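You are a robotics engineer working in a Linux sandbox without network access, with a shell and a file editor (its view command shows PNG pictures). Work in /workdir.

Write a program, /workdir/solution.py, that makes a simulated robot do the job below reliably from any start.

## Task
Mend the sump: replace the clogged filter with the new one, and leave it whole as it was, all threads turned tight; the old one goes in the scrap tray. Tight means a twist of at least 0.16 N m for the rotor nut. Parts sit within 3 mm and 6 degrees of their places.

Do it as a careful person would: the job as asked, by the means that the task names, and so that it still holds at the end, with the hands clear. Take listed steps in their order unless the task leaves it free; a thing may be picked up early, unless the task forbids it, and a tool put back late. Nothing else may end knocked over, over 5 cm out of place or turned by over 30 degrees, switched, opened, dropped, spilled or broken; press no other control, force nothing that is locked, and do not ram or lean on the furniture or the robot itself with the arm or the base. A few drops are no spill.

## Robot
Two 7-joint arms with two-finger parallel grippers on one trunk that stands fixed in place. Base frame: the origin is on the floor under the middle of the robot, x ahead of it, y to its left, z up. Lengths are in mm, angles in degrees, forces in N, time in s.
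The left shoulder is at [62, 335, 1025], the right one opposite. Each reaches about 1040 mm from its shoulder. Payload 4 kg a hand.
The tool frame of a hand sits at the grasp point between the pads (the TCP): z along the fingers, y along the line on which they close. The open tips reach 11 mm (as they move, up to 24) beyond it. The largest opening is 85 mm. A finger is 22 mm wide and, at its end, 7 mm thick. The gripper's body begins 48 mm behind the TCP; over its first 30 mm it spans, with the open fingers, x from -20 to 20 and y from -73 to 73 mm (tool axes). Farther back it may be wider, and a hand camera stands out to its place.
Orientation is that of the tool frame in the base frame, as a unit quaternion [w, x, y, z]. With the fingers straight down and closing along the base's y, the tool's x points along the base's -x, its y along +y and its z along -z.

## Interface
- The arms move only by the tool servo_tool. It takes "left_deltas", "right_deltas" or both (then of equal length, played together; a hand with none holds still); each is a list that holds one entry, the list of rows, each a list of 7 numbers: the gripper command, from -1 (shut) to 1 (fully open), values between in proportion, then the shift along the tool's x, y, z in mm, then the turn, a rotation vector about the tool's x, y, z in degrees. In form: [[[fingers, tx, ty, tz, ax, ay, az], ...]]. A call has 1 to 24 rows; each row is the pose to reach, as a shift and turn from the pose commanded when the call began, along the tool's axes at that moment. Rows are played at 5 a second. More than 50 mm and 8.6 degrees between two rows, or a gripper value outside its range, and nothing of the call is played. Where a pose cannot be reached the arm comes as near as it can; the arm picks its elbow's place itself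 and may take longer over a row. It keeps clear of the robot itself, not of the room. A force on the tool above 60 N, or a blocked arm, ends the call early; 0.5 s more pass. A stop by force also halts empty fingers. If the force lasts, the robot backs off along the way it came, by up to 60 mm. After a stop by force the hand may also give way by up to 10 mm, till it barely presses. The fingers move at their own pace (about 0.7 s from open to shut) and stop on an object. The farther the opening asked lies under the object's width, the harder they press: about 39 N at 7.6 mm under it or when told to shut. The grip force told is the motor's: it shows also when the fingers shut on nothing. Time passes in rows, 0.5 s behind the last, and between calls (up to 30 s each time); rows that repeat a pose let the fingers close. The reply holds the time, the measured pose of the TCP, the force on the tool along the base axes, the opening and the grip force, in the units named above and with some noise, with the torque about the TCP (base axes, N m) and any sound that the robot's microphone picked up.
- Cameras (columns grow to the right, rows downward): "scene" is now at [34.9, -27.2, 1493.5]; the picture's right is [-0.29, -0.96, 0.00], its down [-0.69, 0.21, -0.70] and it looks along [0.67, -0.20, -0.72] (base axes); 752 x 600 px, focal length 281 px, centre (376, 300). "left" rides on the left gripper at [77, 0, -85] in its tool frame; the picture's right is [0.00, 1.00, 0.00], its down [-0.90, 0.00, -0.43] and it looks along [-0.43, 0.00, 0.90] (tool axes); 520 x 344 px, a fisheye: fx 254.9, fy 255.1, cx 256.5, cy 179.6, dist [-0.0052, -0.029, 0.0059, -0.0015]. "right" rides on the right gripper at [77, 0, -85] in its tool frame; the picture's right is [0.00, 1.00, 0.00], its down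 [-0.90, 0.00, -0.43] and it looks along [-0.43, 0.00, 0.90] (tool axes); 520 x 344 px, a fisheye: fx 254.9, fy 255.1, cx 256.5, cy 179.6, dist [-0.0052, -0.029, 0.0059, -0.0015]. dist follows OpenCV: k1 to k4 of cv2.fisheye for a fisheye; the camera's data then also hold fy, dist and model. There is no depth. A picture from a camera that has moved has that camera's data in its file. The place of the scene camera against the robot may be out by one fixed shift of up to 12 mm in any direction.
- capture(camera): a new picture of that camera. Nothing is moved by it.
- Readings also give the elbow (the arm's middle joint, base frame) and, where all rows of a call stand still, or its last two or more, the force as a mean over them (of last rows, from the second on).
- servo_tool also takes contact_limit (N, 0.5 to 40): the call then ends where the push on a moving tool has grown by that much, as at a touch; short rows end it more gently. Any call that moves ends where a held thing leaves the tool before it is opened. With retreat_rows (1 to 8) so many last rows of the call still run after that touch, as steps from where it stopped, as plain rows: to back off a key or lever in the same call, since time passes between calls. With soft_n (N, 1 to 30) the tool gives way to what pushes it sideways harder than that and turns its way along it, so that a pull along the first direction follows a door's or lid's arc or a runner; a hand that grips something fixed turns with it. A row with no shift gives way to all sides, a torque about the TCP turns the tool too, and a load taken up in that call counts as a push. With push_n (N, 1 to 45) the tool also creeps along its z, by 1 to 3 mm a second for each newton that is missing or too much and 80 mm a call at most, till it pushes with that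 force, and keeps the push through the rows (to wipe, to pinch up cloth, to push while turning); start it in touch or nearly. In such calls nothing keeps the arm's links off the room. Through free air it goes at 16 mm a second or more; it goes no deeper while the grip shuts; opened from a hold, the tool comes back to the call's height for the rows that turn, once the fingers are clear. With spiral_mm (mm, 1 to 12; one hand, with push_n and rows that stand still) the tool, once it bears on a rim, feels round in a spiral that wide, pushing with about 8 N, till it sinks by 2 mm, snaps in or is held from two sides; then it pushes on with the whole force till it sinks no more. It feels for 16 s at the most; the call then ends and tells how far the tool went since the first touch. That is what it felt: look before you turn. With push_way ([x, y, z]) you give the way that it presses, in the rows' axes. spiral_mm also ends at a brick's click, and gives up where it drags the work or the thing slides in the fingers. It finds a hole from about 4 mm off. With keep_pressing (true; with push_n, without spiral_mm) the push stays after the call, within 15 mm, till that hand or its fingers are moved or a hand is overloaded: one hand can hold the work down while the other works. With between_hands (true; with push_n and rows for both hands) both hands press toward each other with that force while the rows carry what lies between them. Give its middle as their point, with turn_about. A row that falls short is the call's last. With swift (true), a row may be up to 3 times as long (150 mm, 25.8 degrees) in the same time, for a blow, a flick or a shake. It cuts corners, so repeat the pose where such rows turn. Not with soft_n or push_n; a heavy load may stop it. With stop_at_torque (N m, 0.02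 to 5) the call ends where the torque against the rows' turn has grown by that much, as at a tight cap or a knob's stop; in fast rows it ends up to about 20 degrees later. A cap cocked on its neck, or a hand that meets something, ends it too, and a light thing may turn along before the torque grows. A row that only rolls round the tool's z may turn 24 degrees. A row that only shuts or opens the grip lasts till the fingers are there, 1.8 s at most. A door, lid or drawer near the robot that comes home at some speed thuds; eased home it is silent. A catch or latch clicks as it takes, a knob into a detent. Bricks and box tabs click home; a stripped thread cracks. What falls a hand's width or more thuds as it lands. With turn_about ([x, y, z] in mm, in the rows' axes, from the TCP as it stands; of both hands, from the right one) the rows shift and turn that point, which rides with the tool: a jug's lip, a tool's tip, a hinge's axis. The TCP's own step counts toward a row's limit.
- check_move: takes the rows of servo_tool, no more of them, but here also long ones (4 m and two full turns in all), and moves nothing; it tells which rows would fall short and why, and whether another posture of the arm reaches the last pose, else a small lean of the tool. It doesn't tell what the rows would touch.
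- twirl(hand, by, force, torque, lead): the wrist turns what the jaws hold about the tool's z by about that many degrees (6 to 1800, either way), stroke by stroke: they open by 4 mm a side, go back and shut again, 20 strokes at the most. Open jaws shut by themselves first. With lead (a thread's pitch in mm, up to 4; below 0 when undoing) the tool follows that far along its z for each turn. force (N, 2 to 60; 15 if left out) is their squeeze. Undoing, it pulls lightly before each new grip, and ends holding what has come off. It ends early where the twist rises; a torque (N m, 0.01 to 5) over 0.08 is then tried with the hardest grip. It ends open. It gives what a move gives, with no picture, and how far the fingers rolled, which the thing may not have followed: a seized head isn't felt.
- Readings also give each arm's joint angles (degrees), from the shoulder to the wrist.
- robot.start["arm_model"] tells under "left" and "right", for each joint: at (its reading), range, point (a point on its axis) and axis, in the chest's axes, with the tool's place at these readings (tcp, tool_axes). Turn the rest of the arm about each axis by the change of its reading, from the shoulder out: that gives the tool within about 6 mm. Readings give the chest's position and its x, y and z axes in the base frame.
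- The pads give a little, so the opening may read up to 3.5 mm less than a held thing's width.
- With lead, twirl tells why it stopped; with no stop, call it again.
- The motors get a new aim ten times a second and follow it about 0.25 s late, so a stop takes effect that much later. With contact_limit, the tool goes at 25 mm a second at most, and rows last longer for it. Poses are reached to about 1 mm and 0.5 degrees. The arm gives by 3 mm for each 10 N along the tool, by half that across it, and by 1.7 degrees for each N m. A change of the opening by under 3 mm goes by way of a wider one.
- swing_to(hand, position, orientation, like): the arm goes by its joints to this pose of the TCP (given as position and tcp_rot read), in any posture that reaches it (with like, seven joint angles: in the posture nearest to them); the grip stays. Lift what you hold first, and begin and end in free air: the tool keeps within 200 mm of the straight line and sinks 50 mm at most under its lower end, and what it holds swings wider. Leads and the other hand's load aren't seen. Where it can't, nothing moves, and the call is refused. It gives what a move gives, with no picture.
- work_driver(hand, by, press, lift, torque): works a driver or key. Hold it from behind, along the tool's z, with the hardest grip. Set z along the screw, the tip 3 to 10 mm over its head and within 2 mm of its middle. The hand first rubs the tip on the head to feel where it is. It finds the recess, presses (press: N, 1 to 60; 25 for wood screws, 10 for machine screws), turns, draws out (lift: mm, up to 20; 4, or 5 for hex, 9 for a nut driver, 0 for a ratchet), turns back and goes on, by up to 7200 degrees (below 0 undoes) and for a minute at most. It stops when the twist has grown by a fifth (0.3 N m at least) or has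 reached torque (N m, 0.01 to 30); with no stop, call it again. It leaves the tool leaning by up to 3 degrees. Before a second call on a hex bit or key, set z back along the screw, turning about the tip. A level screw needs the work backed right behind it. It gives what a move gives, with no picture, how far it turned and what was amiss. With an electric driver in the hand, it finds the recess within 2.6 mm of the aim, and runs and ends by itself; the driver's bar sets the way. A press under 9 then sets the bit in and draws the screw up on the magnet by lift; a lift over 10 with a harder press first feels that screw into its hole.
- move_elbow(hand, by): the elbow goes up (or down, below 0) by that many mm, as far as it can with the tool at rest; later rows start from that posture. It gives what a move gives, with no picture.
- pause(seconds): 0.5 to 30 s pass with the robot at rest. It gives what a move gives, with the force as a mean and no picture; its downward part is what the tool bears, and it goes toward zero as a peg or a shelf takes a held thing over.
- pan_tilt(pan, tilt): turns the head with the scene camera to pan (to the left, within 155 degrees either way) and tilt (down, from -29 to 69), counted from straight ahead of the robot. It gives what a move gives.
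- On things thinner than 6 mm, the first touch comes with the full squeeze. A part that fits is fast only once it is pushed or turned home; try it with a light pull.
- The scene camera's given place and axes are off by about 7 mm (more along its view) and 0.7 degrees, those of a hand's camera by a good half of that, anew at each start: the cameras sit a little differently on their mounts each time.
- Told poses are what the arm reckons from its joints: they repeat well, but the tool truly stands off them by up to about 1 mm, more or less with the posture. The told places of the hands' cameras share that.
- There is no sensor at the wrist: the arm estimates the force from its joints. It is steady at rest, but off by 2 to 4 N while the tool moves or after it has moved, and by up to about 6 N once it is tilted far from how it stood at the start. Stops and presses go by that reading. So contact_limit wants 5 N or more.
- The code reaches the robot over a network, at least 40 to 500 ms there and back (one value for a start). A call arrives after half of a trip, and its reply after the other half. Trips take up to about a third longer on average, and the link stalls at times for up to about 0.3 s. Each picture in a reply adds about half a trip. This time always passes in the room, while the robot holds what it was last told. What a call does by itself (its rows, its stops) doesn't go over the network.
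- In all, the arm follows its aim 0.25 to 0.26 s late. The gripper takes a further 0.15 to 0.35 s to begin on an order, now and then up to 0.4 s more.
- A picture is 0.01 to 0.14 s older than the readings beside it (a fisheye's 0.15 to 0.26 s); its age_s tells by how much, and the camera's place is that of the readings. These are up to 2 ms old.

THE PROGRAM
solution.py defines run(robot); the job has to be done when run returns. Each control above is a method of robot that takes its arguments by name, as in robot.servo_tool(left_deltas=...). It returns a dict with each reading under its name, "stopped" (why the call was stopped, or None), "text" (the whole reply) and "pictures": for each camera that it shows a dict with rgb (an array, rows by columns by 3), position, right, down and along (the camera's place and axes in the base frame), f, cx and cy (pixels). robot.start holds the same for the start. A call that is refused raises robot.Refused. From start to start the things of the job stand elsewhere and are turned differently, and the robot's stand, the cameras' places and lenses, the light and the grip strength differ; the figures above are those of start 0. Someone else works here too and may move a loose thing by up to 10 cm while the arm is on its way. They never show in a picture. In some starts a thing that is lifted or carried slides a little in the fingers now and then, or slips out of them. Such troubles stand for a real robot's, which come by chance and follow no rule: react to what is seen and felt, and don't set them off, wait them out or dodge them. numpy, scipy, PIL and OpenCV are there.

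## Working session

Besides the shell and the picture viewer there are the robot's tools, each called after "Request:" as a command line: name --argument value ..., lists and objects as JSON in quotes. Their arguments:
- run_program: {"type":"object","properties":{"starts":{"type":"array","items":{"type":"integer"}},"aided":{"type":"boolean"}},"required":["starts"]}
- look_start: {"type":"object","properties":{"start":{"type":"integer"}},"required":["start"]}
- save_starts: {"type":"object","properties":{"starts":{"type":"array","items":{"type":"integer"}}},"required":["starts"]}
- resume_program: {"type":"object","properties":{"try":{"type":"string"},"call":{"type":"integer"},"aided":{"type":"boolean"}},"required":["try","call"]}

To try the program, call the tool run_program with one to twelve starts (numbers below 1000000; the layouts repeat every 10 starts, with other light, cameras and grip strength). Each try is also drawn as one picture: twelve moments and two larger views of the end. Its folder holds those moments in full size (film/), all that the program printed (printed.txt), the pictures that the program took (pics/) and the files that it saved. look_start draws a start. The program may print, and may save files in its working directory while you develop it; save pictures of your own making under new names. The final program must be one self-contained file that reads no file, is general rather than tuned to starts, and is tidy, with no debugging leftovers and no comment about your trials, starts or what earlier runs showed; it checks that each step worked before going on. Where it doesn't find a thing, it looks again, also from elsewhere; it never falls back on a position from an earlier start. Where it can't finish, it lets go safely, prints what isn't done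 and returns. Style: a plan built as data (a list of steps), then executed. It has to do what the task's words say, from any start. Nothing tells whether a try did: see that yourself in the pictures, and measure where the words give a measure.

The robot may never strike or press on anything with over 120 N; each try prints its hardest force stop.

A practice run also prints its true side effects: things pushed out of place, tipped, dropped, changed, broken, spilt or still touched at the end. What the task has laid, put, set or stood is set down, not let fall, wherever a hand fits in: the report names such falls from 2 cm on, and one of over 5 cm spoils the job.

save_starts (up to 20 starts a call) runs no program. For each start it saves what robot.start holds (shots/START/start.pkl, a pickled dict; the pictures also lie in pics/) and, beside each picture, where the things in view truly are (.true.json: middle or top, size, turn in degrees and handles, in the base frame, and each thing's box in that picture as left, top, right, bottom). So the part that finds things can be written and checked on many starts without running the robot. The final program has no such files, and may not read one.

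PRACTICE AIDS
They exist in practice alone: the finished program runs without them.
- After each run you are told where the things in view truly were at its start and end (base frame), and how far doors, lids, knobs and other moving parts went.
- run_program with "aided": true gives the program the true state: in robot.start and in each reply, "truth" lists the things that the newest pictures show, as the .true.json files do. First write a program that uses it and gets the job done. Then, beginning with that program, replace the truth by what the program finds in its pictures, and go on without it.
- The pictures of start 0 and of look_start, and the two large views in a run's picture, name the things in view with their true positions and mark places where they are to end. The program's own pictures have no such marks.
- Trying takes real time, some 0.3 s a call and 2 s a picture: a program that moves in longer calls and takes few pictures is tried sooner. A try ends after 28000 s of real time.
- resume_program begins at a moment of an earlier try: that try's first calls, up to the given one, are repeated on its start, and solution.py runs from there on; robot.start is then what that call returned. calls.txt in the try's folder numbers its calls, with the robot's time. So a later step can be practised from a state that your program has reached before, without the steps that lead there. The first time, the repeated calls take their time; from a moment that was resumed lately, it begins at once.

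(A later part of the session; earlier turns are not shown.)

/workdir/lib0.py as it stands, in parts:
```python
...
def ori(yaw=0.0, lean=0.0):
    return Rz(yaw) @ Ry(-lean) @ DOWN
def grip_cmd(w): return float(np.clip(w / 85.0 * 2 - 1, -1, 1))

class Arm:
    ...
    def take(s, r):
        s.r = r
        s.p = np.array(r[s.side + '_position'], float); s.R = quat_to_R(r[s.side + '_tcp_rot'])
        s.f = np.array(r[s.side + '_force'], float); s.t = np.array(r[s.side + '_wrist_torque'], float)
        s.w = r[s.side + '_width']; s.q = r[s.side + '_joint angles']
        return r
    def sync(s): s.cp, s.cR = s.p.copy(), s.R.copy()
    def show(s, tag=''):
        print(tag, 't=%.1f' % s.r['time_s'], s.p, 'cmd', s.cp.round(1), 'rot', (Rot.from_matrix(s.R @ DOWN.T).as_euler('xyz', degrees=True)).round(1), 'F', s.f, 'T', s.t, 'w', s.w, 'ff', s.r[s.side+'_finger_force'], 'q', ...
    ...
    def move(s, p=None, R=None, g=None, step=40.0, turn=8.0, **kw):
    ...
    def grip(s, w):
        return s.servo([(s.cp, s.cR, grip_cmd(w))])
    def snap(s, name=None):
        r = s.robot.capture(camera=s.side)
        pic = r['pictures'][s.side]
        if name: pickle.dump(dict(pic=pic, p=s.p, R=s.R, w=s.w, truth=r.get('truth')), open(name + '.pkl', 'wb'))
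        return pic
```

```bash
cd /workdir; ls runs/003_start0 runs/003_start0/pics runs/003_start0/film; cat runs/003_start0/calls.txt | head -8; cat > mont.py <<'E'
import sys,pickle,glob,numpy as np
from PIL import Image,ImageDraw
def mont(files,out,cols=3,scale=1.0,crop=None,gam=1.0):
    ims=[]
    for f in files:
        m=Image.fromarray(pickle.load(open(f,'rb'))['pic']['rgb']) if f.endswith('pkl') else Image.open(f).convert('RGB')
        if crop: m=m.crop(crop)
        if gam!=1: m=Image.fromarray((255*(np.array(m)/255.)**gam).astype('uint8'))
        m=m.resize((int(m.width*scale),int(m.height*scale)),Image.BICUBIC)
        ImageDraw.Draw(m).text((3,3),f[-28:],fill=(255,255,0)); ims.append(m)
    w=max(m.width for m in ims);h=max(m.height for m in ims)
    W=Image.new('RGB',(w*min(cols,len(ims)),h*((len(ims)+cols-1)//cols)))
    for i,m in enumerate(ims): W.paste(m,((i%cols)*w,(i//cols)*h))
    W.save(out)
if __name__=='__main__':
    mont(sys.argv[4:],sys.argv[1],int(sys.argv[2]),float(sys.argv[3]),gam=0.75)
E
python3 mont.py v/a.png 3 1.0 runs/003_start0/a{0,1,2,3,4,5,6,7,8,9,10}.pkl
```

```text
runs/003_start0:
a0.pkl
a1.pkl
a10.pkl
a2.pkl
a3.pkl
a4.pkl
a5.pkl
a6.pkl
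a7.pkl
a8.pkl
a9.pkl
calls.txt
film
film.png
pics
printed.txt
solution.py

runs/003_start0/film:
00_0s.png
01_6s.png
02_6s.png
03_6s.png
04_12s.png
05_17s.png
06_17s.png
07_24s.png
08_31s.png
09_34s.png
10_34s.png
11_34s.png

runs/003_start0/pics:
000_left.json
000_left.png
000_right.json
000_right.png
000_scene.json
000_scene.png
004_right.json
004_right.png
005_scene.json
005_scene.png
007_right.json
007_right.png
009_right.json
009_right.png
013_right.json
013_right.png
015_right.json
015_right.png
017_right.json
017_right.png
021_right.json
021_right.png
023_right.json
023_right.png
027_right.json
027_right.png
030_right.json
030_right.png
032_right.json
032_right.png
033_scene.json
033_scene.png
1 3.1 s servo_tool
2 5.5 s servo_tool
3 5.7 s capture
4 5.9 s capture
5 7.0 s servo_tool
6 7.1 s capture
7 8.8 s servo_tool
8 8.9 s capture
```

View /workdir/v/a.png

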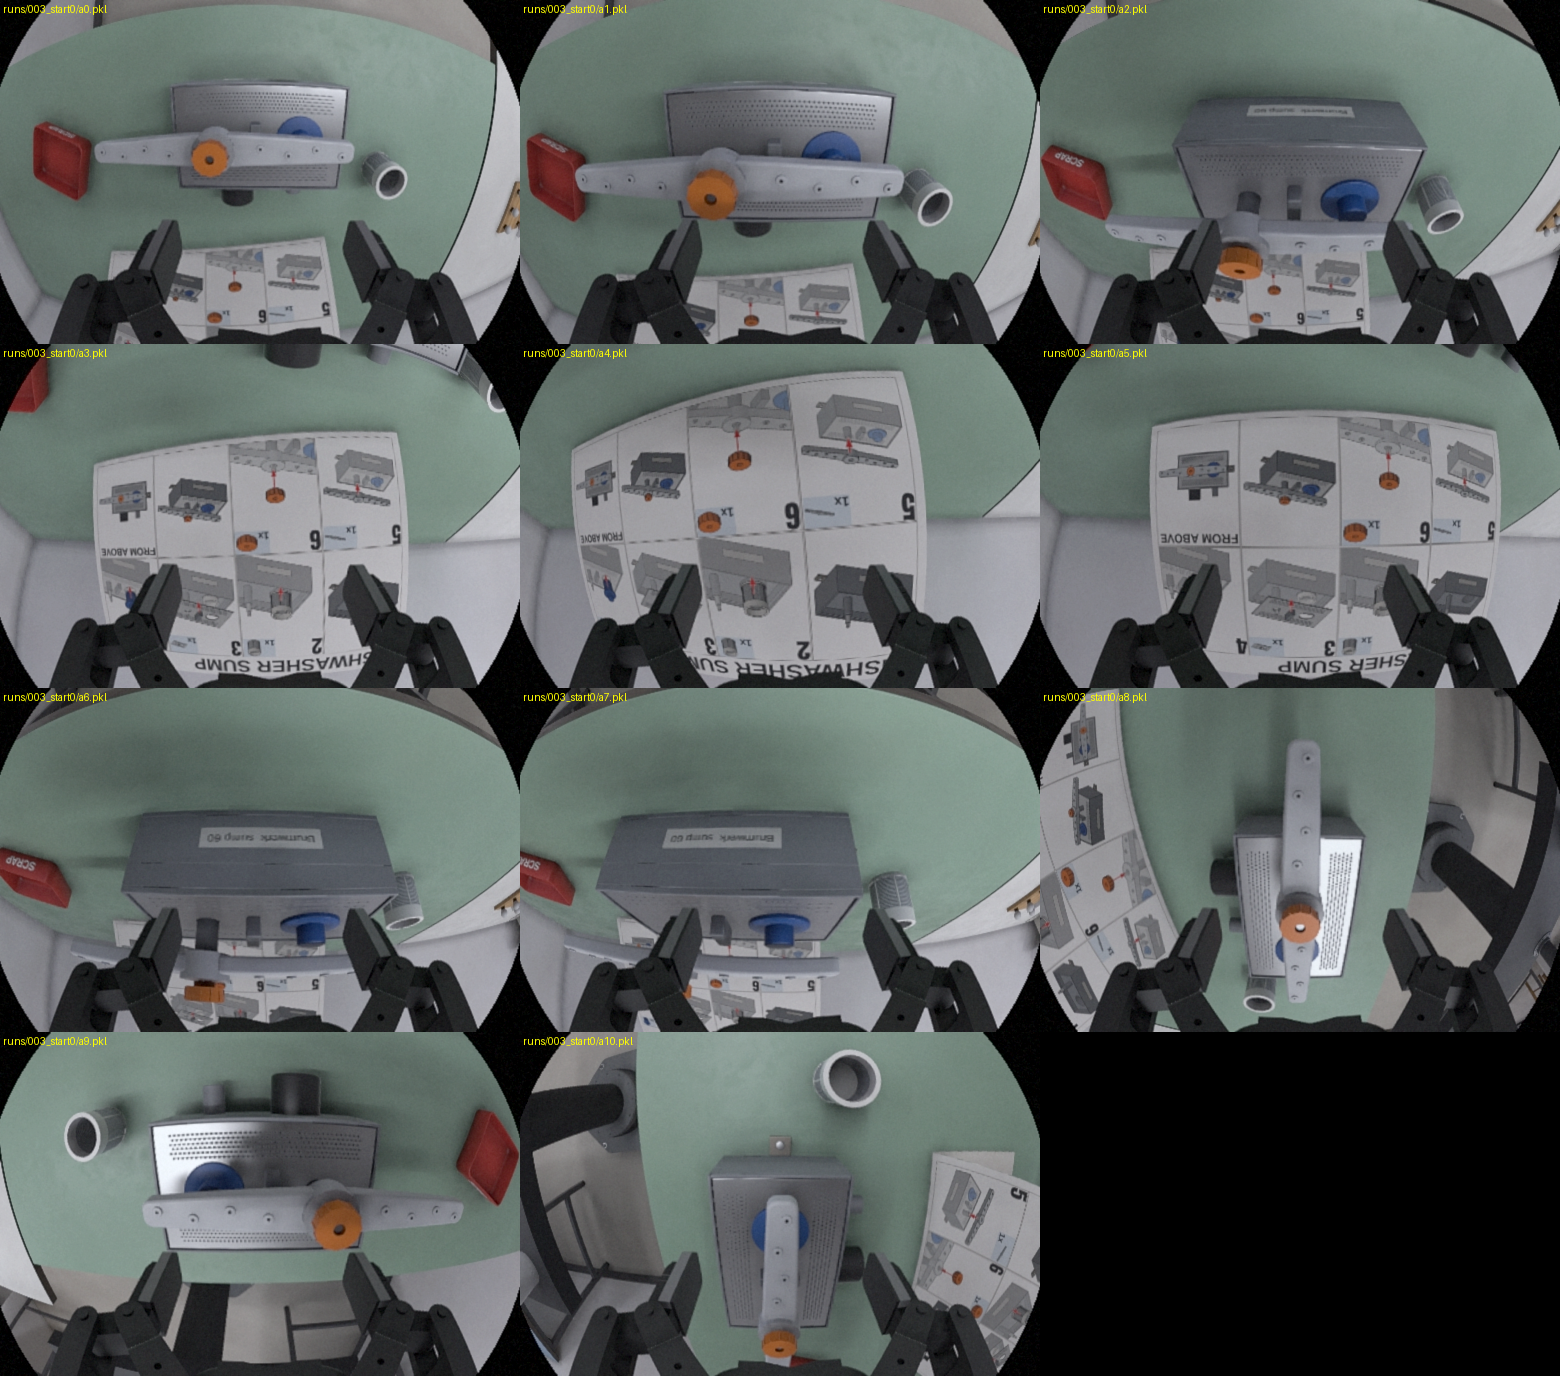

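```bash
cd /workdir; python3 - <<'E'
import pickle
from PIL import Image
import numpy as np
def L(n): return Image.fromarray((255*(pickle.load(open(f'runs/003_start0/{n}.pkl','rb'))['pic']['rgb']/255.)**0.75).astype('uint8'))
W=Image.new('RGB',(1600,1500))
W.paste(L('a4').crop((150,20,410,330)).rotate(180).resize((780,930),Image.LANCZOS),(0,0))
W.paste(L('a5').crop((110,60,380,330)).rotate(180).resize((810,810),Image.LANCZOS),(790,0))
W.paste(L('a6').crop((130,190,390,330)).rotate(180).resize((780,420),Image.LANCZOS),(0,950))
W.paste(L('a2').crop((160,150,360,290)).rotate(180).resize((800,560),Image.LANCZOS),(790,900))
W.save('v/a.png')
E
```

```text
(no output)
```

View /workdir/v/a.png

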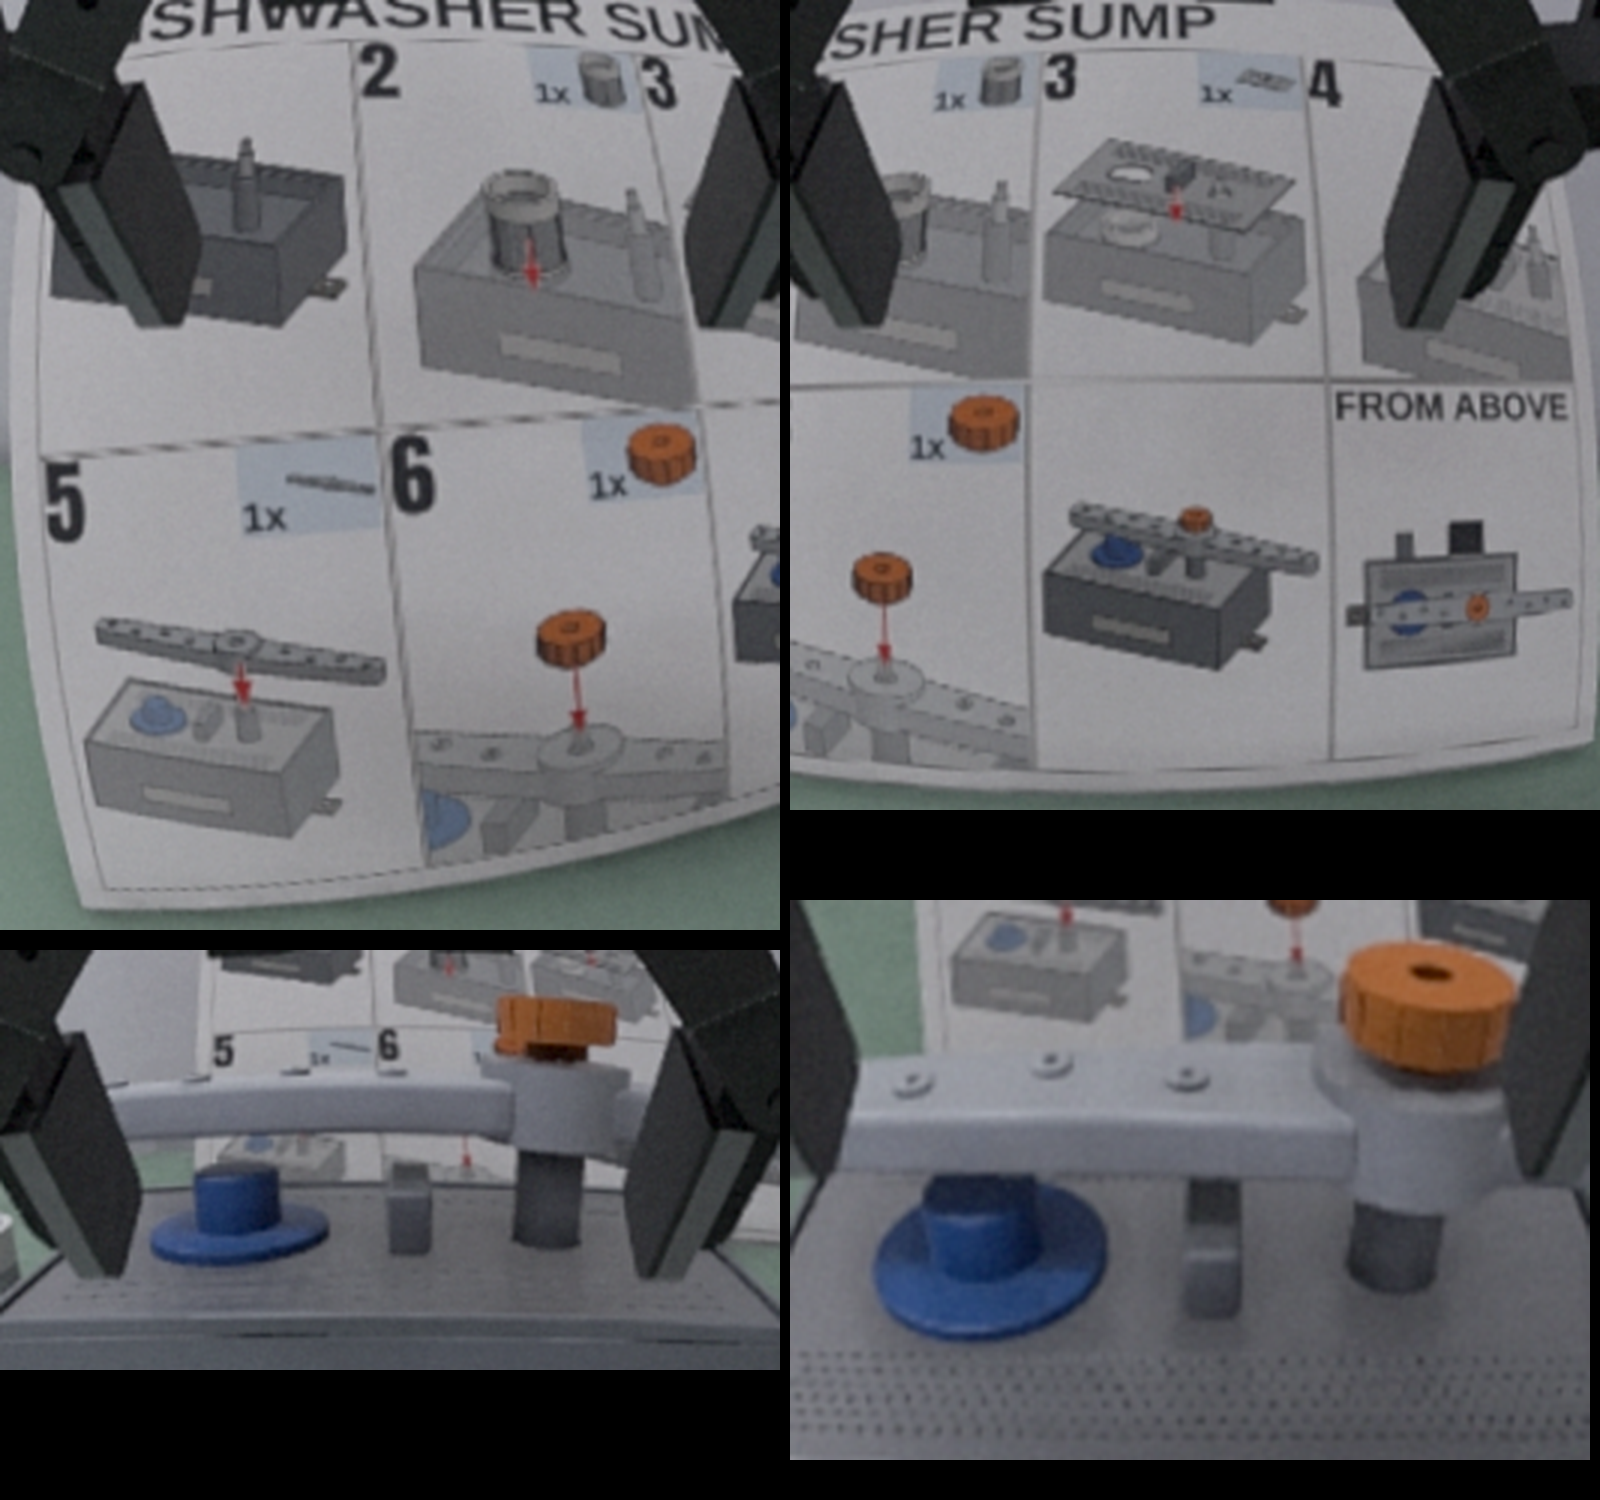

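```bash
cd /workdir; cat > geo.py <<'E'
import numpy as np, cv2, pickle, json
from PIL import Image, ImageDraw
class Cam:
    def __init__(s, pic):
        s.rgb=np.asarray(pic['rgb']); s.o=np.array(pic['position'],float)
        s.A=np.array([pic['right'],pic['down'],pic['along']],float)
        s.f=np.array([pic['f'],pic.get('fy',pic['f'])]); s.c=np.array([pic['cx'],pic['cy']]); s.k=pic.get('dist') if pic.get('model')=='fisheye' else None
    def proj(s,P):
        q=(np.asarray(P,float)-s.o)@s.A.T
        if s.k is None: return q[...,:2]/q[...,2:]*s.f+s.c
        r=np.hypot(q[...,0],q[...,1])+1e-9; t=np.arctan2(r,q[...,2]); k=s.k
        d=t*(1+k[0]*t**2+k[1]*t**4+k[2]*t**6+k[3]*t**8)
        return q[...,:2]*(d/r)[...,None]*s.f+s.c
    def ray(s,uv):
        m=(np.asarray(uv,float)-s.c)/s.f
        if s.k is None: d=np.concatenate([m,np.ones(m.shape[:-1]+(1,))],-1)
        else:
            d=np.linalg.norm(m,axis=-1)+1e-9; t=d.copy(); k=s.k
            for _ in range(12): t=d/(1+k[0]*t**2+k[1]*t**4+k[2]*t**6+k[3]*t**8)
            d=np.concatenate([m*(np.sin(t)/d)[...,None],np.cos(t)[...,None]],-1)
        d=d@s.A; return d/np.linalg.norm(d,axis=-1,keepdims=True)
    def hit(s,uv,z):
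        d=s.ray(uv); return s.o+d*((z-s.o[2])/d[...,2])[...,None]
    def plan(s,z,x0,x1,y0,y1,res):
        X,Y=np.meshgrid(np.arange(x1,x0,-res),np.arange(y1,y0,-res),indexing='ij')
        uv=s.proj(np.stack([X,Y,np.full_like(X,z,dtype=float)],-1)).astype('float32')
        return cv2.remap(s.rgb,uv[...,0],uv[...,1],cv2.INTER_CUBIC)
def load(f): return Cam(pickle.load(open(f,'rb'))['pic'])
def grid(im,x0,x1,y0,y1,res,step,gam=0.75):
    m=Image.fromarray((255*(im/255.)**gam).astype('uint8')); d=ImageDraw.Draw(m,'RGBA')
    for x in np.arange(np.ceil(x0/step)*step,x1,step): d.line([(0,(x1-x)/res),(m.width,(x1-x)/res)],fill=(255,255,0,70)); d.text((2,(x1-x)/res),'%d'%x,fill=(255,255,0))
    for y in np.arange(np.ceil(y0/step)*step,y1,step): d.line([((y1-y)/res,0),((y1-y)/res,m.height)],fill=(255,255,0,70)); d.text(((y1-y)/res,2),'%d'%y,fill=(255,255,0))
    return m
def tile(ims,out,cols):
    w=max(m.width for m in ims);h=max(m.height for m in ims)
    W=Image.new('RGB',(w*min(cols,len(ims)),h*((len(ims)+cols-1)//cols)))
    for i,m in enumerate(ims): W.paste(m,((i%cols)*w,(i//cols)*h))
    W.save(out)
E
python3 - <<'E'
from geo import *
ims=[]
for s in range(10):
    st=pickle.load(open(f'shots/{s}/start.pkl','rb'))
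    c=Cam(st['pictures']['scene']); b=(350,1200,-1000,400,2.6)
    ims.append(grid(c.plan(740,*b),*b,100))
tile(ims,'v/a.png',3)
E
```

```text
(no output)
```

View /workdir/v/a.png

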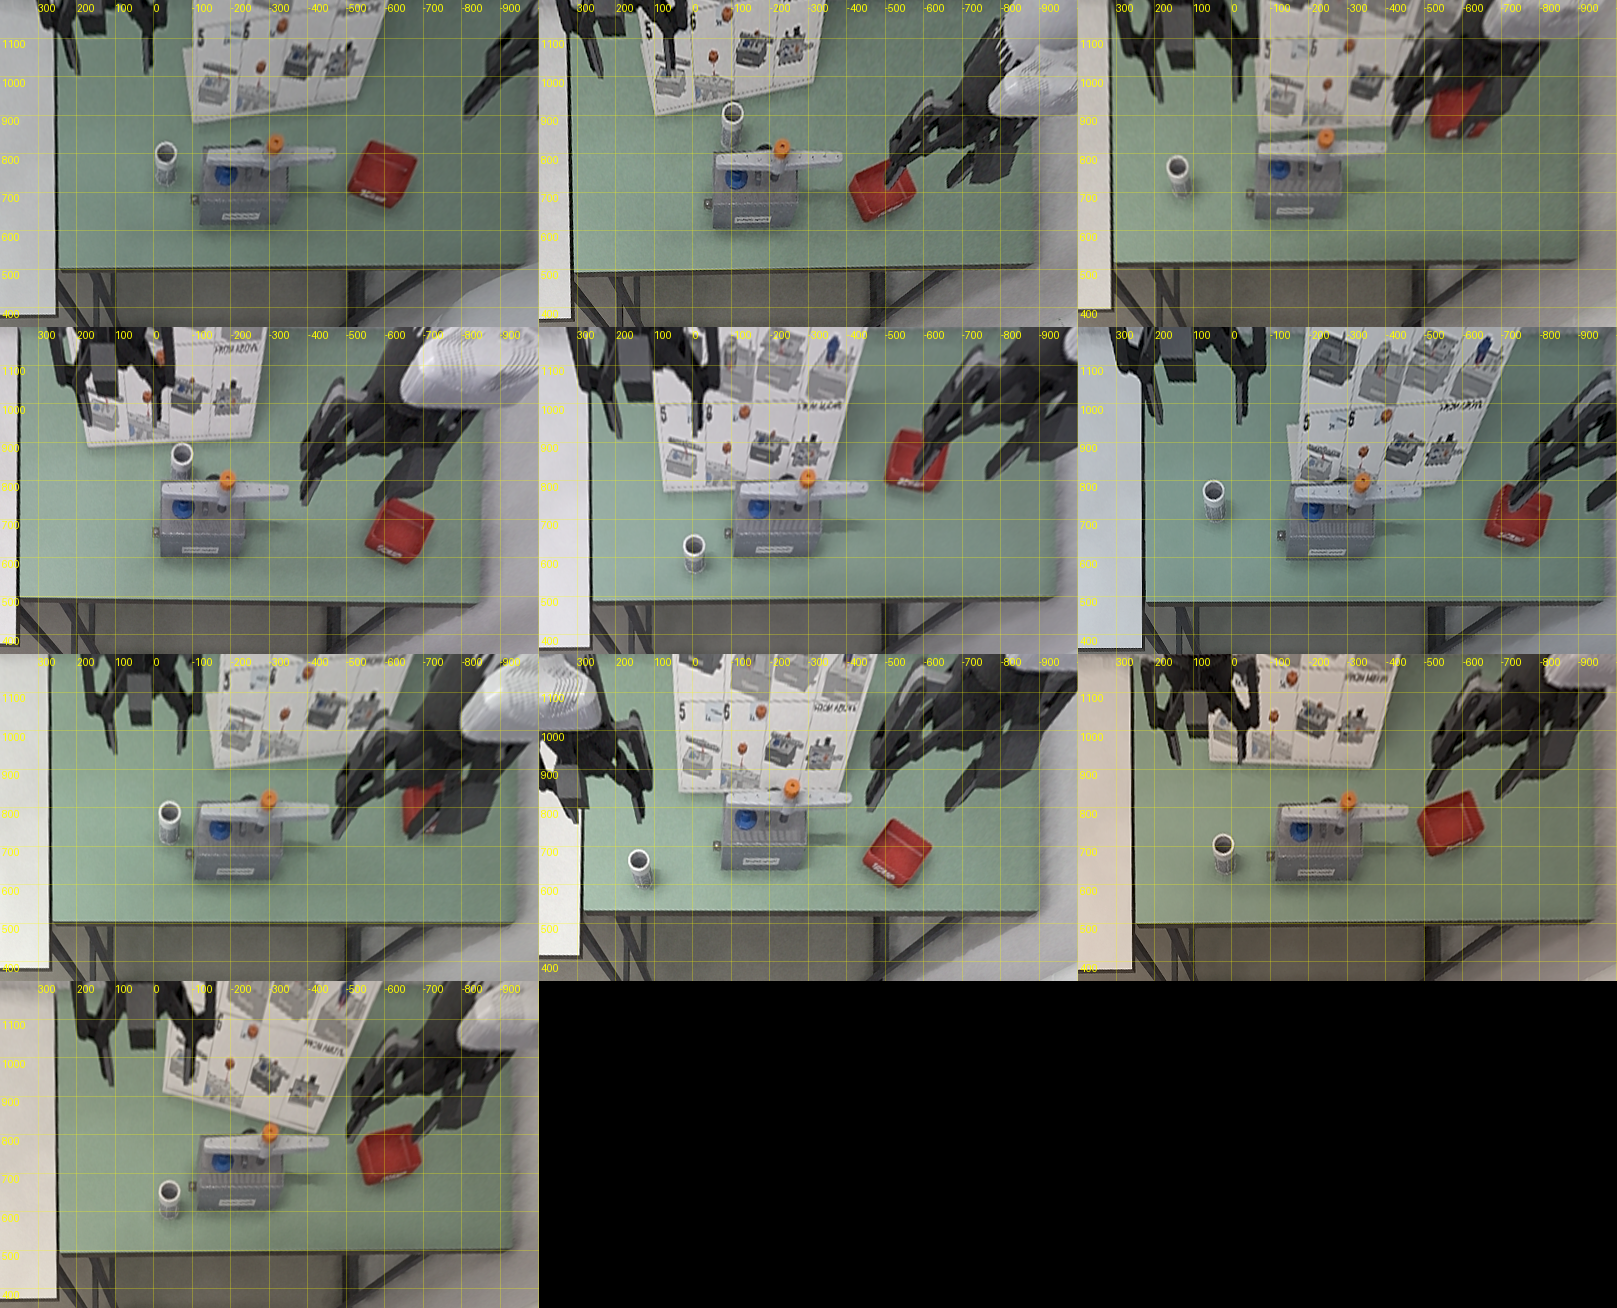

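```bash
cd /workdir; cat >> lib0.py <<'E'
def truth(r):
    return {t['name']:t for t in r.get('truth') or []}
def pt(robot,cam='scene',names=None):
    r=robot.capture(camera=cam)
    for n,t in truth(r).items():
        if names is None or n in names: print('   TRUE',n,t.get('centre',t.get('top')),t['size'],t['yaw'],t.get('tilt'),t.get('foot_top_z'))
    return truth(r)
def short(r):
    return ' | '.join(l for l in r['text'].split('\n') if not l.startswith(('left_','right_','chest','head','time_s')))
E
cat > e1.py <<'E'
def run(robot):
    L,A=Arm(robot,'left'),Arm(robot,'right')
    L.move([400,380,1150]); L.show('L')
    A.move([600,-250,1000],ori(90)); A.show()
    A.move([668,-250,930],ori(179),grip_cmd(50)); A.show(); A.snap('b0')
    A.move([668,-250,891]); A.show(); A.snap('b1')
    A.grip(0); A.show('shut'); A.snap('b2')
    r=A.take(robot.twirl(hand='right',by=-360,force=30,lead=-1.5)); A.sync(); A.show('twirl'); print(short(r)); pt(robot,'right',['rotor nut','spray rotor'])
    for i in range(4):
        r=A.take(robot.twirl(hand='right',by=-720,force=30,lead=-1.5)); A.sync(); A.show('twirl'); print(short(r)); pt(robot,'right',['rotor nut','spray rotor'])
        if A.r['right_finger_force']>5: break
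    A.snap('b3')
E
cat lib0.py e1.py > solution.py
```

```text
(no output)
```

Request:
run_program --starts '[0]' --aided true

```text
start 0: the program ran to its end; ended at 234 s after 17 calls; force stops 0; side effects: sump nut is still touched; picture: runs/004_start0/film.png
truly, at the start (base frame, mm): filter middle [727.0, -19.0, 771.0], turned 126.0 degrees; flat strainer middle [668.0, -205.0, 819.0], turned -90.0 degrees; blue basket middle [668.0, -160.0, 802.0], turned -90.0 degrees; spray rotor middle [668.0, -250.0, 853.0], turned -90.0 degrees; rotor nut middle [668.0, -250.0, 874.0], turned -90.0 degrees; scrap tray top [709.0, -558.0, 744.0], turned -113.0 degrees
truly, at the end (base frame, mm): filter middle [727.0, -19.0, 771.0], turned 126.0 degrees; flat strainer middle [668.0, -205.0, 819.0], turned -90.0 degrees; blue basket middle [668.0, -160.0, 802.0], turned -90.0 degrees; spray rotor middle [668.0, -250.0, 853.0], turned -90.0 degrees; rotor nut middle [668.0, -250.0, 886.0], turned -79.0 degrees; scrap tray top [709.0, -558.0, 744.0], turned -113.0 degrees; leaflet middle [983.0, -284.0, 873.0], turned -82.0 degrees; scrap tray middle [709.0, -558.0, 757.0], turned -113.0 degrees
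] w 85.3 ff 0.1 q [-64.9, 12.7, -70.8, 81.8, 12.0, 93.8, 175.4] 
 t=6.2 [ 600.  -249.9 1000.5] cmd [ 600. -250. 1000.] rot [ 0.2  0.3 90. ] F [-0.7 -1.4  0.3] T [ 0.37  0.   -0.25] w 85.3 ff 0.1 q [25.5, 36.6, 33.2, 67.5, -18.9, 81.3, -84.8] 
 t=9.2 [ 668.5 -250.2  929.7] cmd [ 668. -250.  930.] rot [1.000e-01 0.000e+00 1.789e+02] F [ 0.7 -0.1  0.7] T [ 0.07  0.18 -0.18] w 50.4 ff 0.1 q [12.0, 47.1, 10.7, 56.5, -7.9, 77.1, -3.9] 
 t=10.4 [ 667.5 -249.7  890.7] cmd [ 668. -250.  891.] rot [ 1.000e-01 -1.000e-01  1.789e+02] F [-1.1 -1.2 -1.1] T [ 0.2  -0.17 -0.12] w 49.9 ff 0.0 q [12.8, 48.8, 11.9, 60.6, -9.3, 71.6, -3.0] 
shut t=12.6 [ 667.8 -249.8  891.5] cmd [ 668. -250.  891.] rot [1.000e-01 0.000e+00 1.789e+02] F [-0.7 -1.2 -0.6] T [ 0.23 -0.1  -0.1 ] w 32.0 ff 38.9 q [12.8, 48.7, 11.9, 60.6, -9.3, 71.5, -3.0] 
twirl t=50.0 [ 667.8 -249.9  893.3] cmd [ 667.8 -249.9  893.3] rot [ 0.  -0.2 -2.1] F [ 0.3 -0.5  0.6] T [ 0.14  0.21 -0.11] w 47.6 ff 0.1 q [-6.0, 52.3, -32.0, 59.6, 25.9, 74.2, 155.7] 
fingers rolled: -360.0 | strokes: 4
   TRUE spray rotor [668.0, -250.0, 853.0] [280.0, 42.0, 22.0] -90.0 0 [842.0, 864.0]
   TRUE rotor nut [668.0, -250.0, 875.0] [32.0, 32.0, 17.0] -90.0 0 [866.0, 883.0]
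twirl t=122.9 [ 667.8 -249.8  896.7] cmd [ 667.8 -249.8  896.7] rot [-0.   0.1 -2.2] F [-1.5  0.3  0.3] T [ 0.15 -0.01 -0.01] w 47.6 ff 0.1 q [-7.0, 53.1, -35.2, 58.7, 28.3, 75.9, 154.3] 
fingers rolled: -720.0 | strokes: 5
   TRUE spray rotor [668.0, -250.0, 853.0] [280.0, 42.0, 22.0] -90.0 0 [842.0, 864.0]
   TRUE rotor nut [668.0, -250.0, 877.0] [32.0, 32.0, 17.0] -90.0 0 [869.0, 886.0]
twirl t=196.4 [ 667.8 -249.6  900.2] cmd [ 667.8 -249.6  900.2] rot [-0.7  0.2 -2.1] F [-1.5 -0.2 -1.2] T [ 0.05 -0.16 -0.29] w 47.6 ff 0.0 q [-6.7, 53.1, -35.5, 58.1, 29.1, 76.8, 153.9] 
fingers rolled: -720.0 | strokes: 5
   TRUE spray rotor [668.0, -250.0, 853.0] [280.0, 42.0, 22.0] -90.0 0 [842.0, 864.0]
   TRUE rotor nut [668.0, -250.0, 880.0] [32.0, 32.0, 17.0] -89.0 0 [871.0, 888.0]
twirl t=234.0 [ 667.9 -250.1  907.1] cmd [ 667.9 -250.1  907.1] rot [0.1 0.4 8. ] F [ 0.6 -1.1  0.8] T [ 0.33  0.08 -0.21] w 32.0 ff 38.8 q [-7.8, 53.4, -38.2, 57.1, 30.3, 78.5, 163.8] STOP:it has come off its thread and is still held
fingers rolled: -370.0 | strokes: 3 | stopped: it has come off its thread and is still held
   TRUE spray rotor [668.0, -250.0, 853.0] [280.0, 42.0, 22.0] -90.0 0 [842.0, 864.0]
   TRUE rotor nut [668.0, -250.0, 886.0] [32.0, 32.0, 17.0] -79.0 1 [877.0, 895.0]
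```

```bash
cd /workdir; cat > e1.py <<'E'
def setdown(A,z,tag,over=6):
    p=A.cp.copy(); p[2]=z+8; A.move(p); A.show(tag+' above')
    p[2]=z-over; r=A.move(p,step=2,contact_limit=6); A.show(tag+' down'); print(short(r))
def run(robot):
    L,A=Arm(robot,'left'),Arm(robot,'right')
    A.snap('c0')
    A.move(A.cp+[0,0,40],step=10); A.show(); A.snap('c1')
    A.move([560,-400,950],ori(270)); A.show()
    A.move([560,-400,950],ori(180)); A.show()
    setdown(A,740+26,'nut'); A.snap('c2')
    A.grip(50); A.move(A.cp+[0,0,60]); A.snap('c3'); pt(robot,'right',['rotor nut'])
    A.move([560,-400,950]); A.move([668,-250,940],ori(180),grip_cmd(85)); A.snap('c4')
    A.move([668,-250,915],ori(90),grip_cmd(62)); A.snap('c5')
    A.move([668,-250,866],step=10,contact_limit=10); A.show(); A.snap('c6')
    A.grip(0); A.show('rotor'); A.snap('c7')
    A.move(A.cp+[0,0,60],step=4,contact_limit=15); A.show('lift'); A.snap('c8'); pt(robot,'right',['spray rotor'])
    A.move([545,-205,930]); setdown(A,740+24,'rotor'); A.grip(58); A.show(); A.move(A.cp+[0,0,60]); A.snap('c9'); pt(robot,'right',['spray rotor'])
    A.move([545,-205,930],g=1); A.move([668,-205,930],ori(180)); A.snap('c10')
    A.move([668,-160,900],ori(90),grip_cmd(45)); A.snap('c11')
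    A.move([668,-160,843],step=10,contact_limit=10); A.show(); A.snap('c12')
    A.grip(0); A.show('basket'); A.snap('c13')
    A.move(A.cp+[0,0,70],step=4,contact_limit=15); A.show('lift'); A.snap('c14'); pt(robot,'right',['blue basket'])
    A.move([560,-490,930]); pt(robot,'scene',['blue basket']); setdown(A,843-32,'basket'); A.grip(45); A.move(A.cp+[0,0,60]); A.snap('c15'); pt(robot,'right',['blue basket'])
    A.move([560,-490,930],g=1); A.move([668,-205,930],ori(180)); A.snap('c16')
    A.move([668,-205,900],ori(90),grip_cmd(50)); A.snap('c17')
    A.move([668,-205,840],step=10,contact_limit=10); A.show(); A.snap('c18')
    A.grip(0); A.show('strainer'); A.snap('c19')
    A.move(A.cp+[0,0,90],step=4,contact_limit=15); A.show('lift'); A.snap('c20'); pt(robot,'right',['flat strainer'])
    A.move([575,20,930]); pt(robot,'scene',['flat strainer']); setdown(A,840-69,'strainer'); A.grip(50); A.move(A.cp+[0,0,100]); A.snap('c21'); pt(robot,'right',['flat strainer'])
    A.move([575,20,930],g=1); A.move([668,-160,900],ori(90)); A.snap('c22'); pt(robot,'right')
    A.move([668,-205,930],ori(180)); A.snap('c23')
    A.move([668,-160,870],ori(180)); A.snap('c24')
E
cat lib0.py e1.py > solution.py
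```

```text
(no output)
```

Request:
resume_program --try "004_start0" --call 16 --aided true

```text
start 0: the program ran to its end; ended at 334 s after 79 calls; force stops 0; side effects: none; picture: runs/005_start0/film.png
truly, at the start (base frame, mm): filter middle [727.0, -19.0, 771.0], turned 126.0 degrees; flat strainer middle [668.0, -205.0, 819.0], turned -90.0 degrees; blue basket middle [668.0, -160.0, 802.0], turned -90.0 degrees; spray rotor middle [668.0, -250.0, 853.0], turned -90.0 degrees; rotor nut middle [668.0, -250.0, 874.0], turned -90.0 degrees; scrap tray top [709.0, -558.0, 744.0], turned -113.0 degrees
truly, at the end (base frame, mm): filter middle [727.0, -19.0, 771.0], turned 126.0 degrees; flat strainer middle [668.0, -205.0, 819.0], turned -91.0 degrees; blue basket middle [560.0, -490.0, 770.0], turned -90.0 degrees; spray rotor middle [544.0, -205.0, 751.0], turned -90.0 degrees; rotor nut middle [561.0, -400.0, 748.0], turned 118.0 degrees; clogged filter middle [668.0, -160.0, 777.0], turned -90.0 degrees; scrap tray top [709.0, -558.0, 744.0], turned -113.0 degrees; leaflet middle [983.0, -284.0, 873.0], turned -82.0 degrees; scrap tray middle [709.0, -558.0, 757.0], turned -113.0 degrees
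the force on the tool changed by as much as was asked; the commanded pose now lies on the row's line, as far along as the tool got
right joints allow a turn about the tool's z of: [150.0, -290.0] | stopped in row 7 (right hand): the force on the tool changed by as much as was asked; the commanded pose now lies on the row's line, as far along as the tool got
   TRUE blue basket [560.0, -490.0, 770.0] [54.0, 54.0, 61.0] -90.0 0 [740.0, 801.0]
 t=309.7 [ 667.  -203.8  839.6] cmd [ 668. -205.  840.] rot [-0.1 -0.1 90.3] F [ 0.9 -0.6  0.9] T [ 0.15  0.22 -0.08] w 49.9 ff 0.1 q [19.9, 53.1, 18.6, 62.8, -16.3, 66.4, -91.6] 
strainer t=311.9 [ 667.  -204.5  840.3] cmd [ 668. -205.  840.] rot [-0.2 -0.2 90.3] F [ 1.1 -1.2  1.2] T [ 0.27  0.29 -0.06] w 40.0 ff 38.6 q [19.9, 52.9, 18.6, 62.9, -16.3, 66.3, -91.4] 
lift t=316.1 [ 667.4 -204.5  899.9] cmd [ 667.4 -204.5  899.9] rot [ 0.3 -0.3 90.3] F [-1.  -0.4  0.6] T [ 0.18  0.   -0.13] w 0.0 ff 31.3 q [19.5, 49.9, 19.2, 57.5, -15.4, 74.9, -92.4] STOP:stopped in row 17 (right hand): the held thing left the tool; the commanded pose is now the measured one
   TRUE flat strainer [668.0, -205.0, 819.0] [192.0, 120.0, 21.0] -91.0 0 [809.0, 830.0]
   TRUE flat strainer [668.0, -205.0, 819.0] [192.0, 120.0, 21.0] -91.0 0 [809.0, 830.0]
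strainer above t=320.2 [575.6  20.1 778.9] cmd [575.  20. 779.] rot [ 0.3 -0.3 90.3] F [ 0.8 -0.4  2. ] T [ 0.13  0.2  -0.08] w 0.0 ff 31.1 q [41.8, 58.0, 17.7, 64.3, -17.7, 60.3, -112.9] 
strainer down t=322.3 [575.4  19.9 764.1] cmd [575.  20. 765.] rot [ 0.3 -0.3 90.3] F [ 0.3 -0.3  2.4] T [ 0.13  0.08 -0.03] w 0.0 ff 31.7 q [41.8, 59.2, 17.5, 64.6, -18.0, 58.8, -112.7] 
right joints allow a turn about the tool's z of: [80.0, -330.0]
   TRUE flat strainer [668.0, -205.0, 819.0] [192.0, 120.0, 21.0] -91.0 0 [809.0, 830.0]
   TRUE filter [727.0, -19.0, 771.0] [52.0, 52.0, 62.0] 126.0 0 [740.0, 802.0]
   TRUE flat strainer [668.0, -205.0, 819.0] [192.0, 120.0, 21.0] -91.0 0 [809.0, 830.0]
   TRUE blue basket [560.0, -490.0, 770.0] [54.0, 54.0, 61.0] -90.0 0 [740.0, 801.0]
   TRUE spray rotor [544.0, -205.0, 751.0] [280.0, 42.0, 22.0] -90.0 0 [740.0, 762.0]
   TRUE rotor nut [561.0, -400.0, 748.0] [32.0, 32.0, 17.0] 118.0 0 [740.0, 757.0]
   TRUE clogged filter [668.0, -160.0, 777.0] [52.0, 52.0, 62.0] -90.0 0 [746.0, 808.0]
   TRUE scrap tray [709.0, -558.0, 757.0] [130.0, 110.0, 35.0] -113.0 0 [740.0, 775.0]
   TRUE leaflet [983.0, -284.0, 873.0] [420.0, 193.0, 265.0] -82.0 0 [740.0, 1005.0]
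```

```bash
cd /workdir; cut -c1-260 runs/005_start0/printed.txt | head -32; python3 mont.py v/a.png 3 1.0 runs/005_start0/c{0,1,2,3,4,5,6,7,8,9,10,11}.pkl;  python3 mont.py v/b.png 3 1.0 runs/005_start0/c{13,14,15,16,17,18,19,20,22,23,24}.pkl
```

```text
 t=236.0 [ 667.5 -249.2  948.4] cmd [ 667.9 -250.2  947.4] rot [0.1 0.4 8. ] F [ 0.4 -1.2 -0.9] T [ 0.18  0.13 -0.15] w 32.0 ff 39.1 q [-7.0, 51.6, -38.6, 52.7, 29.3, 84.0, 165.1] 
 t=239.4 [ 559.5 -400.3  949.7] cmd [ 560. -400.  950.] rot [  0.    0.  -89.7] F [-1.1 -0.4 -0.3] T [ 0.25 -0.05 -0.29] w 32.0 ff 39.1 q [-19.7, 32.5, -18.9, 82.2, 10.9, 67.1, 89.6] 
 t=242.4 [ 560.2 -400.1  950. ] cmd [ 560. -400.  950.] rot [-1.0e-01  2.0e-01  1.8e+02] F [-0.2 -2.8  0.6] T [ 0.49  0.21 -0.16] w 30.7 ff 39.0 q [-6.4, 30.9, 3.0, 82.9, -1.8, 66.1, 9.6] 
nut above t=244.1 [ 560.8 -400.4  774.4] cmd [ 560. -400.  774.] rot [-1.000e-01  3.000e-01 -1.799e+02] F [ 0.  -1.3  0.1] T [ 0.28 -0.04 -0.18] w 30.7 ff 39.2 q [-6.9, 45.1, 2.2, 94.0, -2.5, 40.6, 10.4] 
nut down t=245.8 [ 560.6 -400.6  769.8] cmd [ 560.6 -400.6  769.8] rot [-1.000e-01  2.000e-01 -1.799e+02] F [-1.  -2.1  0.3] T [ 0.28 -0.12 -0.16] w 30.4 ff 39.0 q [-6.9, 45.6, 2.1, 94.0, -2.5, 40.2, 10.4] STOP:stopped in row 5 (right hand): the force on the t
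right joints allow a turn about the tool's z of: [230.0, -210.0] | stopped in row 5 (right hand): the force on the tool changed by as much as was asked; the commanded pose now lies on the row's line, as far along as the tool got
   TRUE rotor nut [561.0, -400.0, 748.0] [32.0, 32.0, 17.0] 118.0 0 [740.0, 757.0]
 t=258.3 [ 668.5 -248.8  865.4] cmd [ 668. -250.  866.] rot [ 0.3  0.2 90.1] F [ 0.2 -2.   1.3] T [ 0.5  -0.09 -0.17] w 62.4 ff 0.0 q [17.1, 51.2, 21.3, 62.2, -17.4, 69.8, -87.0] 
rotor t=260.4 [ 668.5 -249.1  865.5] cmd [ 668. -250.  866.] rot [ 0.3  0.2 90.1] F [ 0.4 -1.5  1.5] T [ 0.4  -0.03 -0.21] w 42.1 ff 37.5 q [17.1, 51.2, 21.3, 62.3, -17.4, 69.8, -87.0] 
lift t=264.2 [ 668.2 -248.7  925.5] cmd [ 668. -250.  926.] rot [ 0.3  0.2 90.1] F [ 0.5 -2.1  0.2] T [ 0.37  0.17 -0.23] w 42.1 ff 38.2 q [16.9, 48.1, 22.0, 57.0, -16.3, 77.9, -88.1] 
   TRUE spray rotor [668.0, -249.0, 913.0] [280.0, 42.0, 22.0] -90.0 1 [901.0, 924.0]
rotor above t=267.6 [ 545.1 -204.4  771.2] cmd [ 545. -205.  772.] rot [ 0.1  0.1 90.1] F [0.  0.1 1.1] T [ 0.01 -0.01 -0.25] w 42.1 ff 38.1 q [25.8, 46.0, 18.3, 95.1, -19.5, 42.1, -88.1] 
rotor down t=269.5 [ 544.4 -204.3  763.8] cmd [ 544.4 -204.3  763.8] rot [ 0.   0.2 90.1] F [-1.6 -1.   0.9] T [ 0.25 -0.09  0.05] w 42.1 ff 38.4 q [25.8, 46.7, 18.1, 95.5, -19.8, 41.0, -87.9] STOP:stopped in row 7 (right hand): the force on the tool changed b
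right joints allow a turn about the tool's z of: [120.0, -330.0] | stopped in row 7 (right hand): the force on the tool changed by as much as was asked; the commanded pose now lies on the row's line, as far along as the tool got
 t=270.8 [ 539.9 -204.4  761.1] cmd [ 544.4 -204.3  763.8] rot [ 0.   0.3 90. ] F [-6.5 -0.4 -1.2] T [ 0.23  0.05 -0.01] w 57.7 ff 0.0 q [26.0, 46.7, 18.0, 96.4, -19.9, 40.2, -87.9] 
   TRUE spray rotor [544.0, -205.0, 751.0] [280.0, 42.0, 22.0] -90.0 0 [740.0, 762.0]
 t=282.9 [ 668.5 -160.6  842.3] cmd [ 668. -160.  843.] rot [ 0.   0.  89.8] F [-1.1 -0.8  0.4] T [ 0.1  -0.1  -0.01] w 45.2 ff 0.1 q [23.8, 54.8, 19.9, 58.7, -17.2, 69.1, -95.8] 
basket t=285.0 [ 668.7 -160.7  842.8] cmd [ 668. -160.  843.] rot [ 0.   0.  89.8] F [-0.2  0.   1.3] T [-0.04  0.03  0.01] w 25.5 ff 39.3 q [23.8, 54.7, 19.9, 58.7, -17.2, 69.1, -95.8] 
lift t=289.5 [ 669.2 -160.4  912.9] cmd [ 668. -160.  913.] rot [-0.2 -0.  89.8] F [ 0.8  0.7 -0.7] T [-0.17  0.14 -0.28] w 25.5 ff 39.2 q [23.5, 51.2, 20.6, 52.6, -16.2, 78.4, -97.0] 
   TRUE blue basket [669.0, -160.0, 872.0] [54.0, 54.0, 61.0] -90.0 0 [842.0, 903.0]
   TRUE blue basket [560.0, -490.0, 889.0] [54.0, 54.0, 61.0] -90.0 0 [859.0, 920.0]
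basket above t=293.8 [ 560.3 -490.8  818.6] cmd [ 560. -490.  819.] rot [-0.1  0.1 89.8] F [-1.4 -2.1  0.5] T [ 0.36 -0.05 -0.09] w 25.5 ff 38.7 q [-6.3, 43.7, 19.6, 88.3, -17.3, 50.9, -58.3] 
basket down t=295.9 [ 560.9 -490.8  810.7] cmd [ 560.9 -490.8  810.7] rot [ 0.   0.  89.8] F [-0.6 -1.   1. ] T [0.17 0.11 0.04] w 25.5 ff 38.5 q [-6.4, 44.5, 19.4, 88.4, -17.6, 50.1, -58.1] STOP:stopped in row 7 (right hand): the force on the tool changed by 
right joints allow a turn about the tool's z of: [150.0, -290.0] | stopped in row 7 (right hand): the force on the tool changed by as much as was asked; the commanded pose now lies on the row's line, as far along as the tool got
   TRUE blue basket [560.0, -490.0, 770.0] [54.0, 54.0, 61.0] -90.0 0 [740.0, 801.0]
 t=309.7 [ 667.  -203.8  839.6] cmd [ 668. -205.  840.] rot [-0.1 -0.1 90.3] F [ 0.9 -0.6  0.9] T [ 0.15  0.22 -0.08] w 49.9 ff 0.1 q [19.9, 53.1, 18.6, 62.8, -16.3, 66.4, -91.6] 
strainer t=311.9 [ 667.  -204.5  840.3] cmd [ 668. -205.  840.] rot [-0.2 -0.2 90.3] F [ 1.1 -1.2  1.2] T [ 0.27  0.29 -0.06] w 40.0 ff 38.6 q [19.9, 52.9, 18.6, 62.9, -16.3, 66.3, -91.4] 
lift t=316.1 [ 667.4 -204.5  899.9] cmd [ 667.4 -204.5  899.9] rot [ 0.3 -0.3 90.3] F [-1.  -0.4  0.6] T [ 0.18  0.   -0.13] w 0.0 ff 31.3 q [19.5, 49.9, 19.2, 57.5, -15.4, 74.9, -92.4] STOP:stopped in row 17 (right hand): the held thing left the tool; the com
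   TRUE flat strainer [668.0, -205.0, 819.0] [192.0, 120.0, 21.0] -91.0 0 [809.0, 830.0]
   TRUE flat strainer [668.0, -205.0, 819.0] [192.0, 120.0, 21.0] -91.0 0 [809.0, 830.0]
strainer above t=320.2 [575.6  20.1 778.9] cmd [575.  20. 779.] rot [ 0.3 -0.3 90.3] F [ 0.8 -0.4  2. ] T [ 0.13  0.2  -0.08] w 0.0 ff 31.1 q [41.8, 58.0, 17.7, 64.3, -17.7, 60.3, -112.9] 
strainer down t=322.3 [575.4  19.9 764.1] cmd [575.  20. 765.] rot [ 0.3 -0.3 90.3] F [ 0.3 -0.3  2.4] T [ 0.13  0.08 -0.03] w 0.0 ff 31.7 q [41.8, 59.2, 17.5, 64.6, -18.0, 58.8, -112.7] 
```

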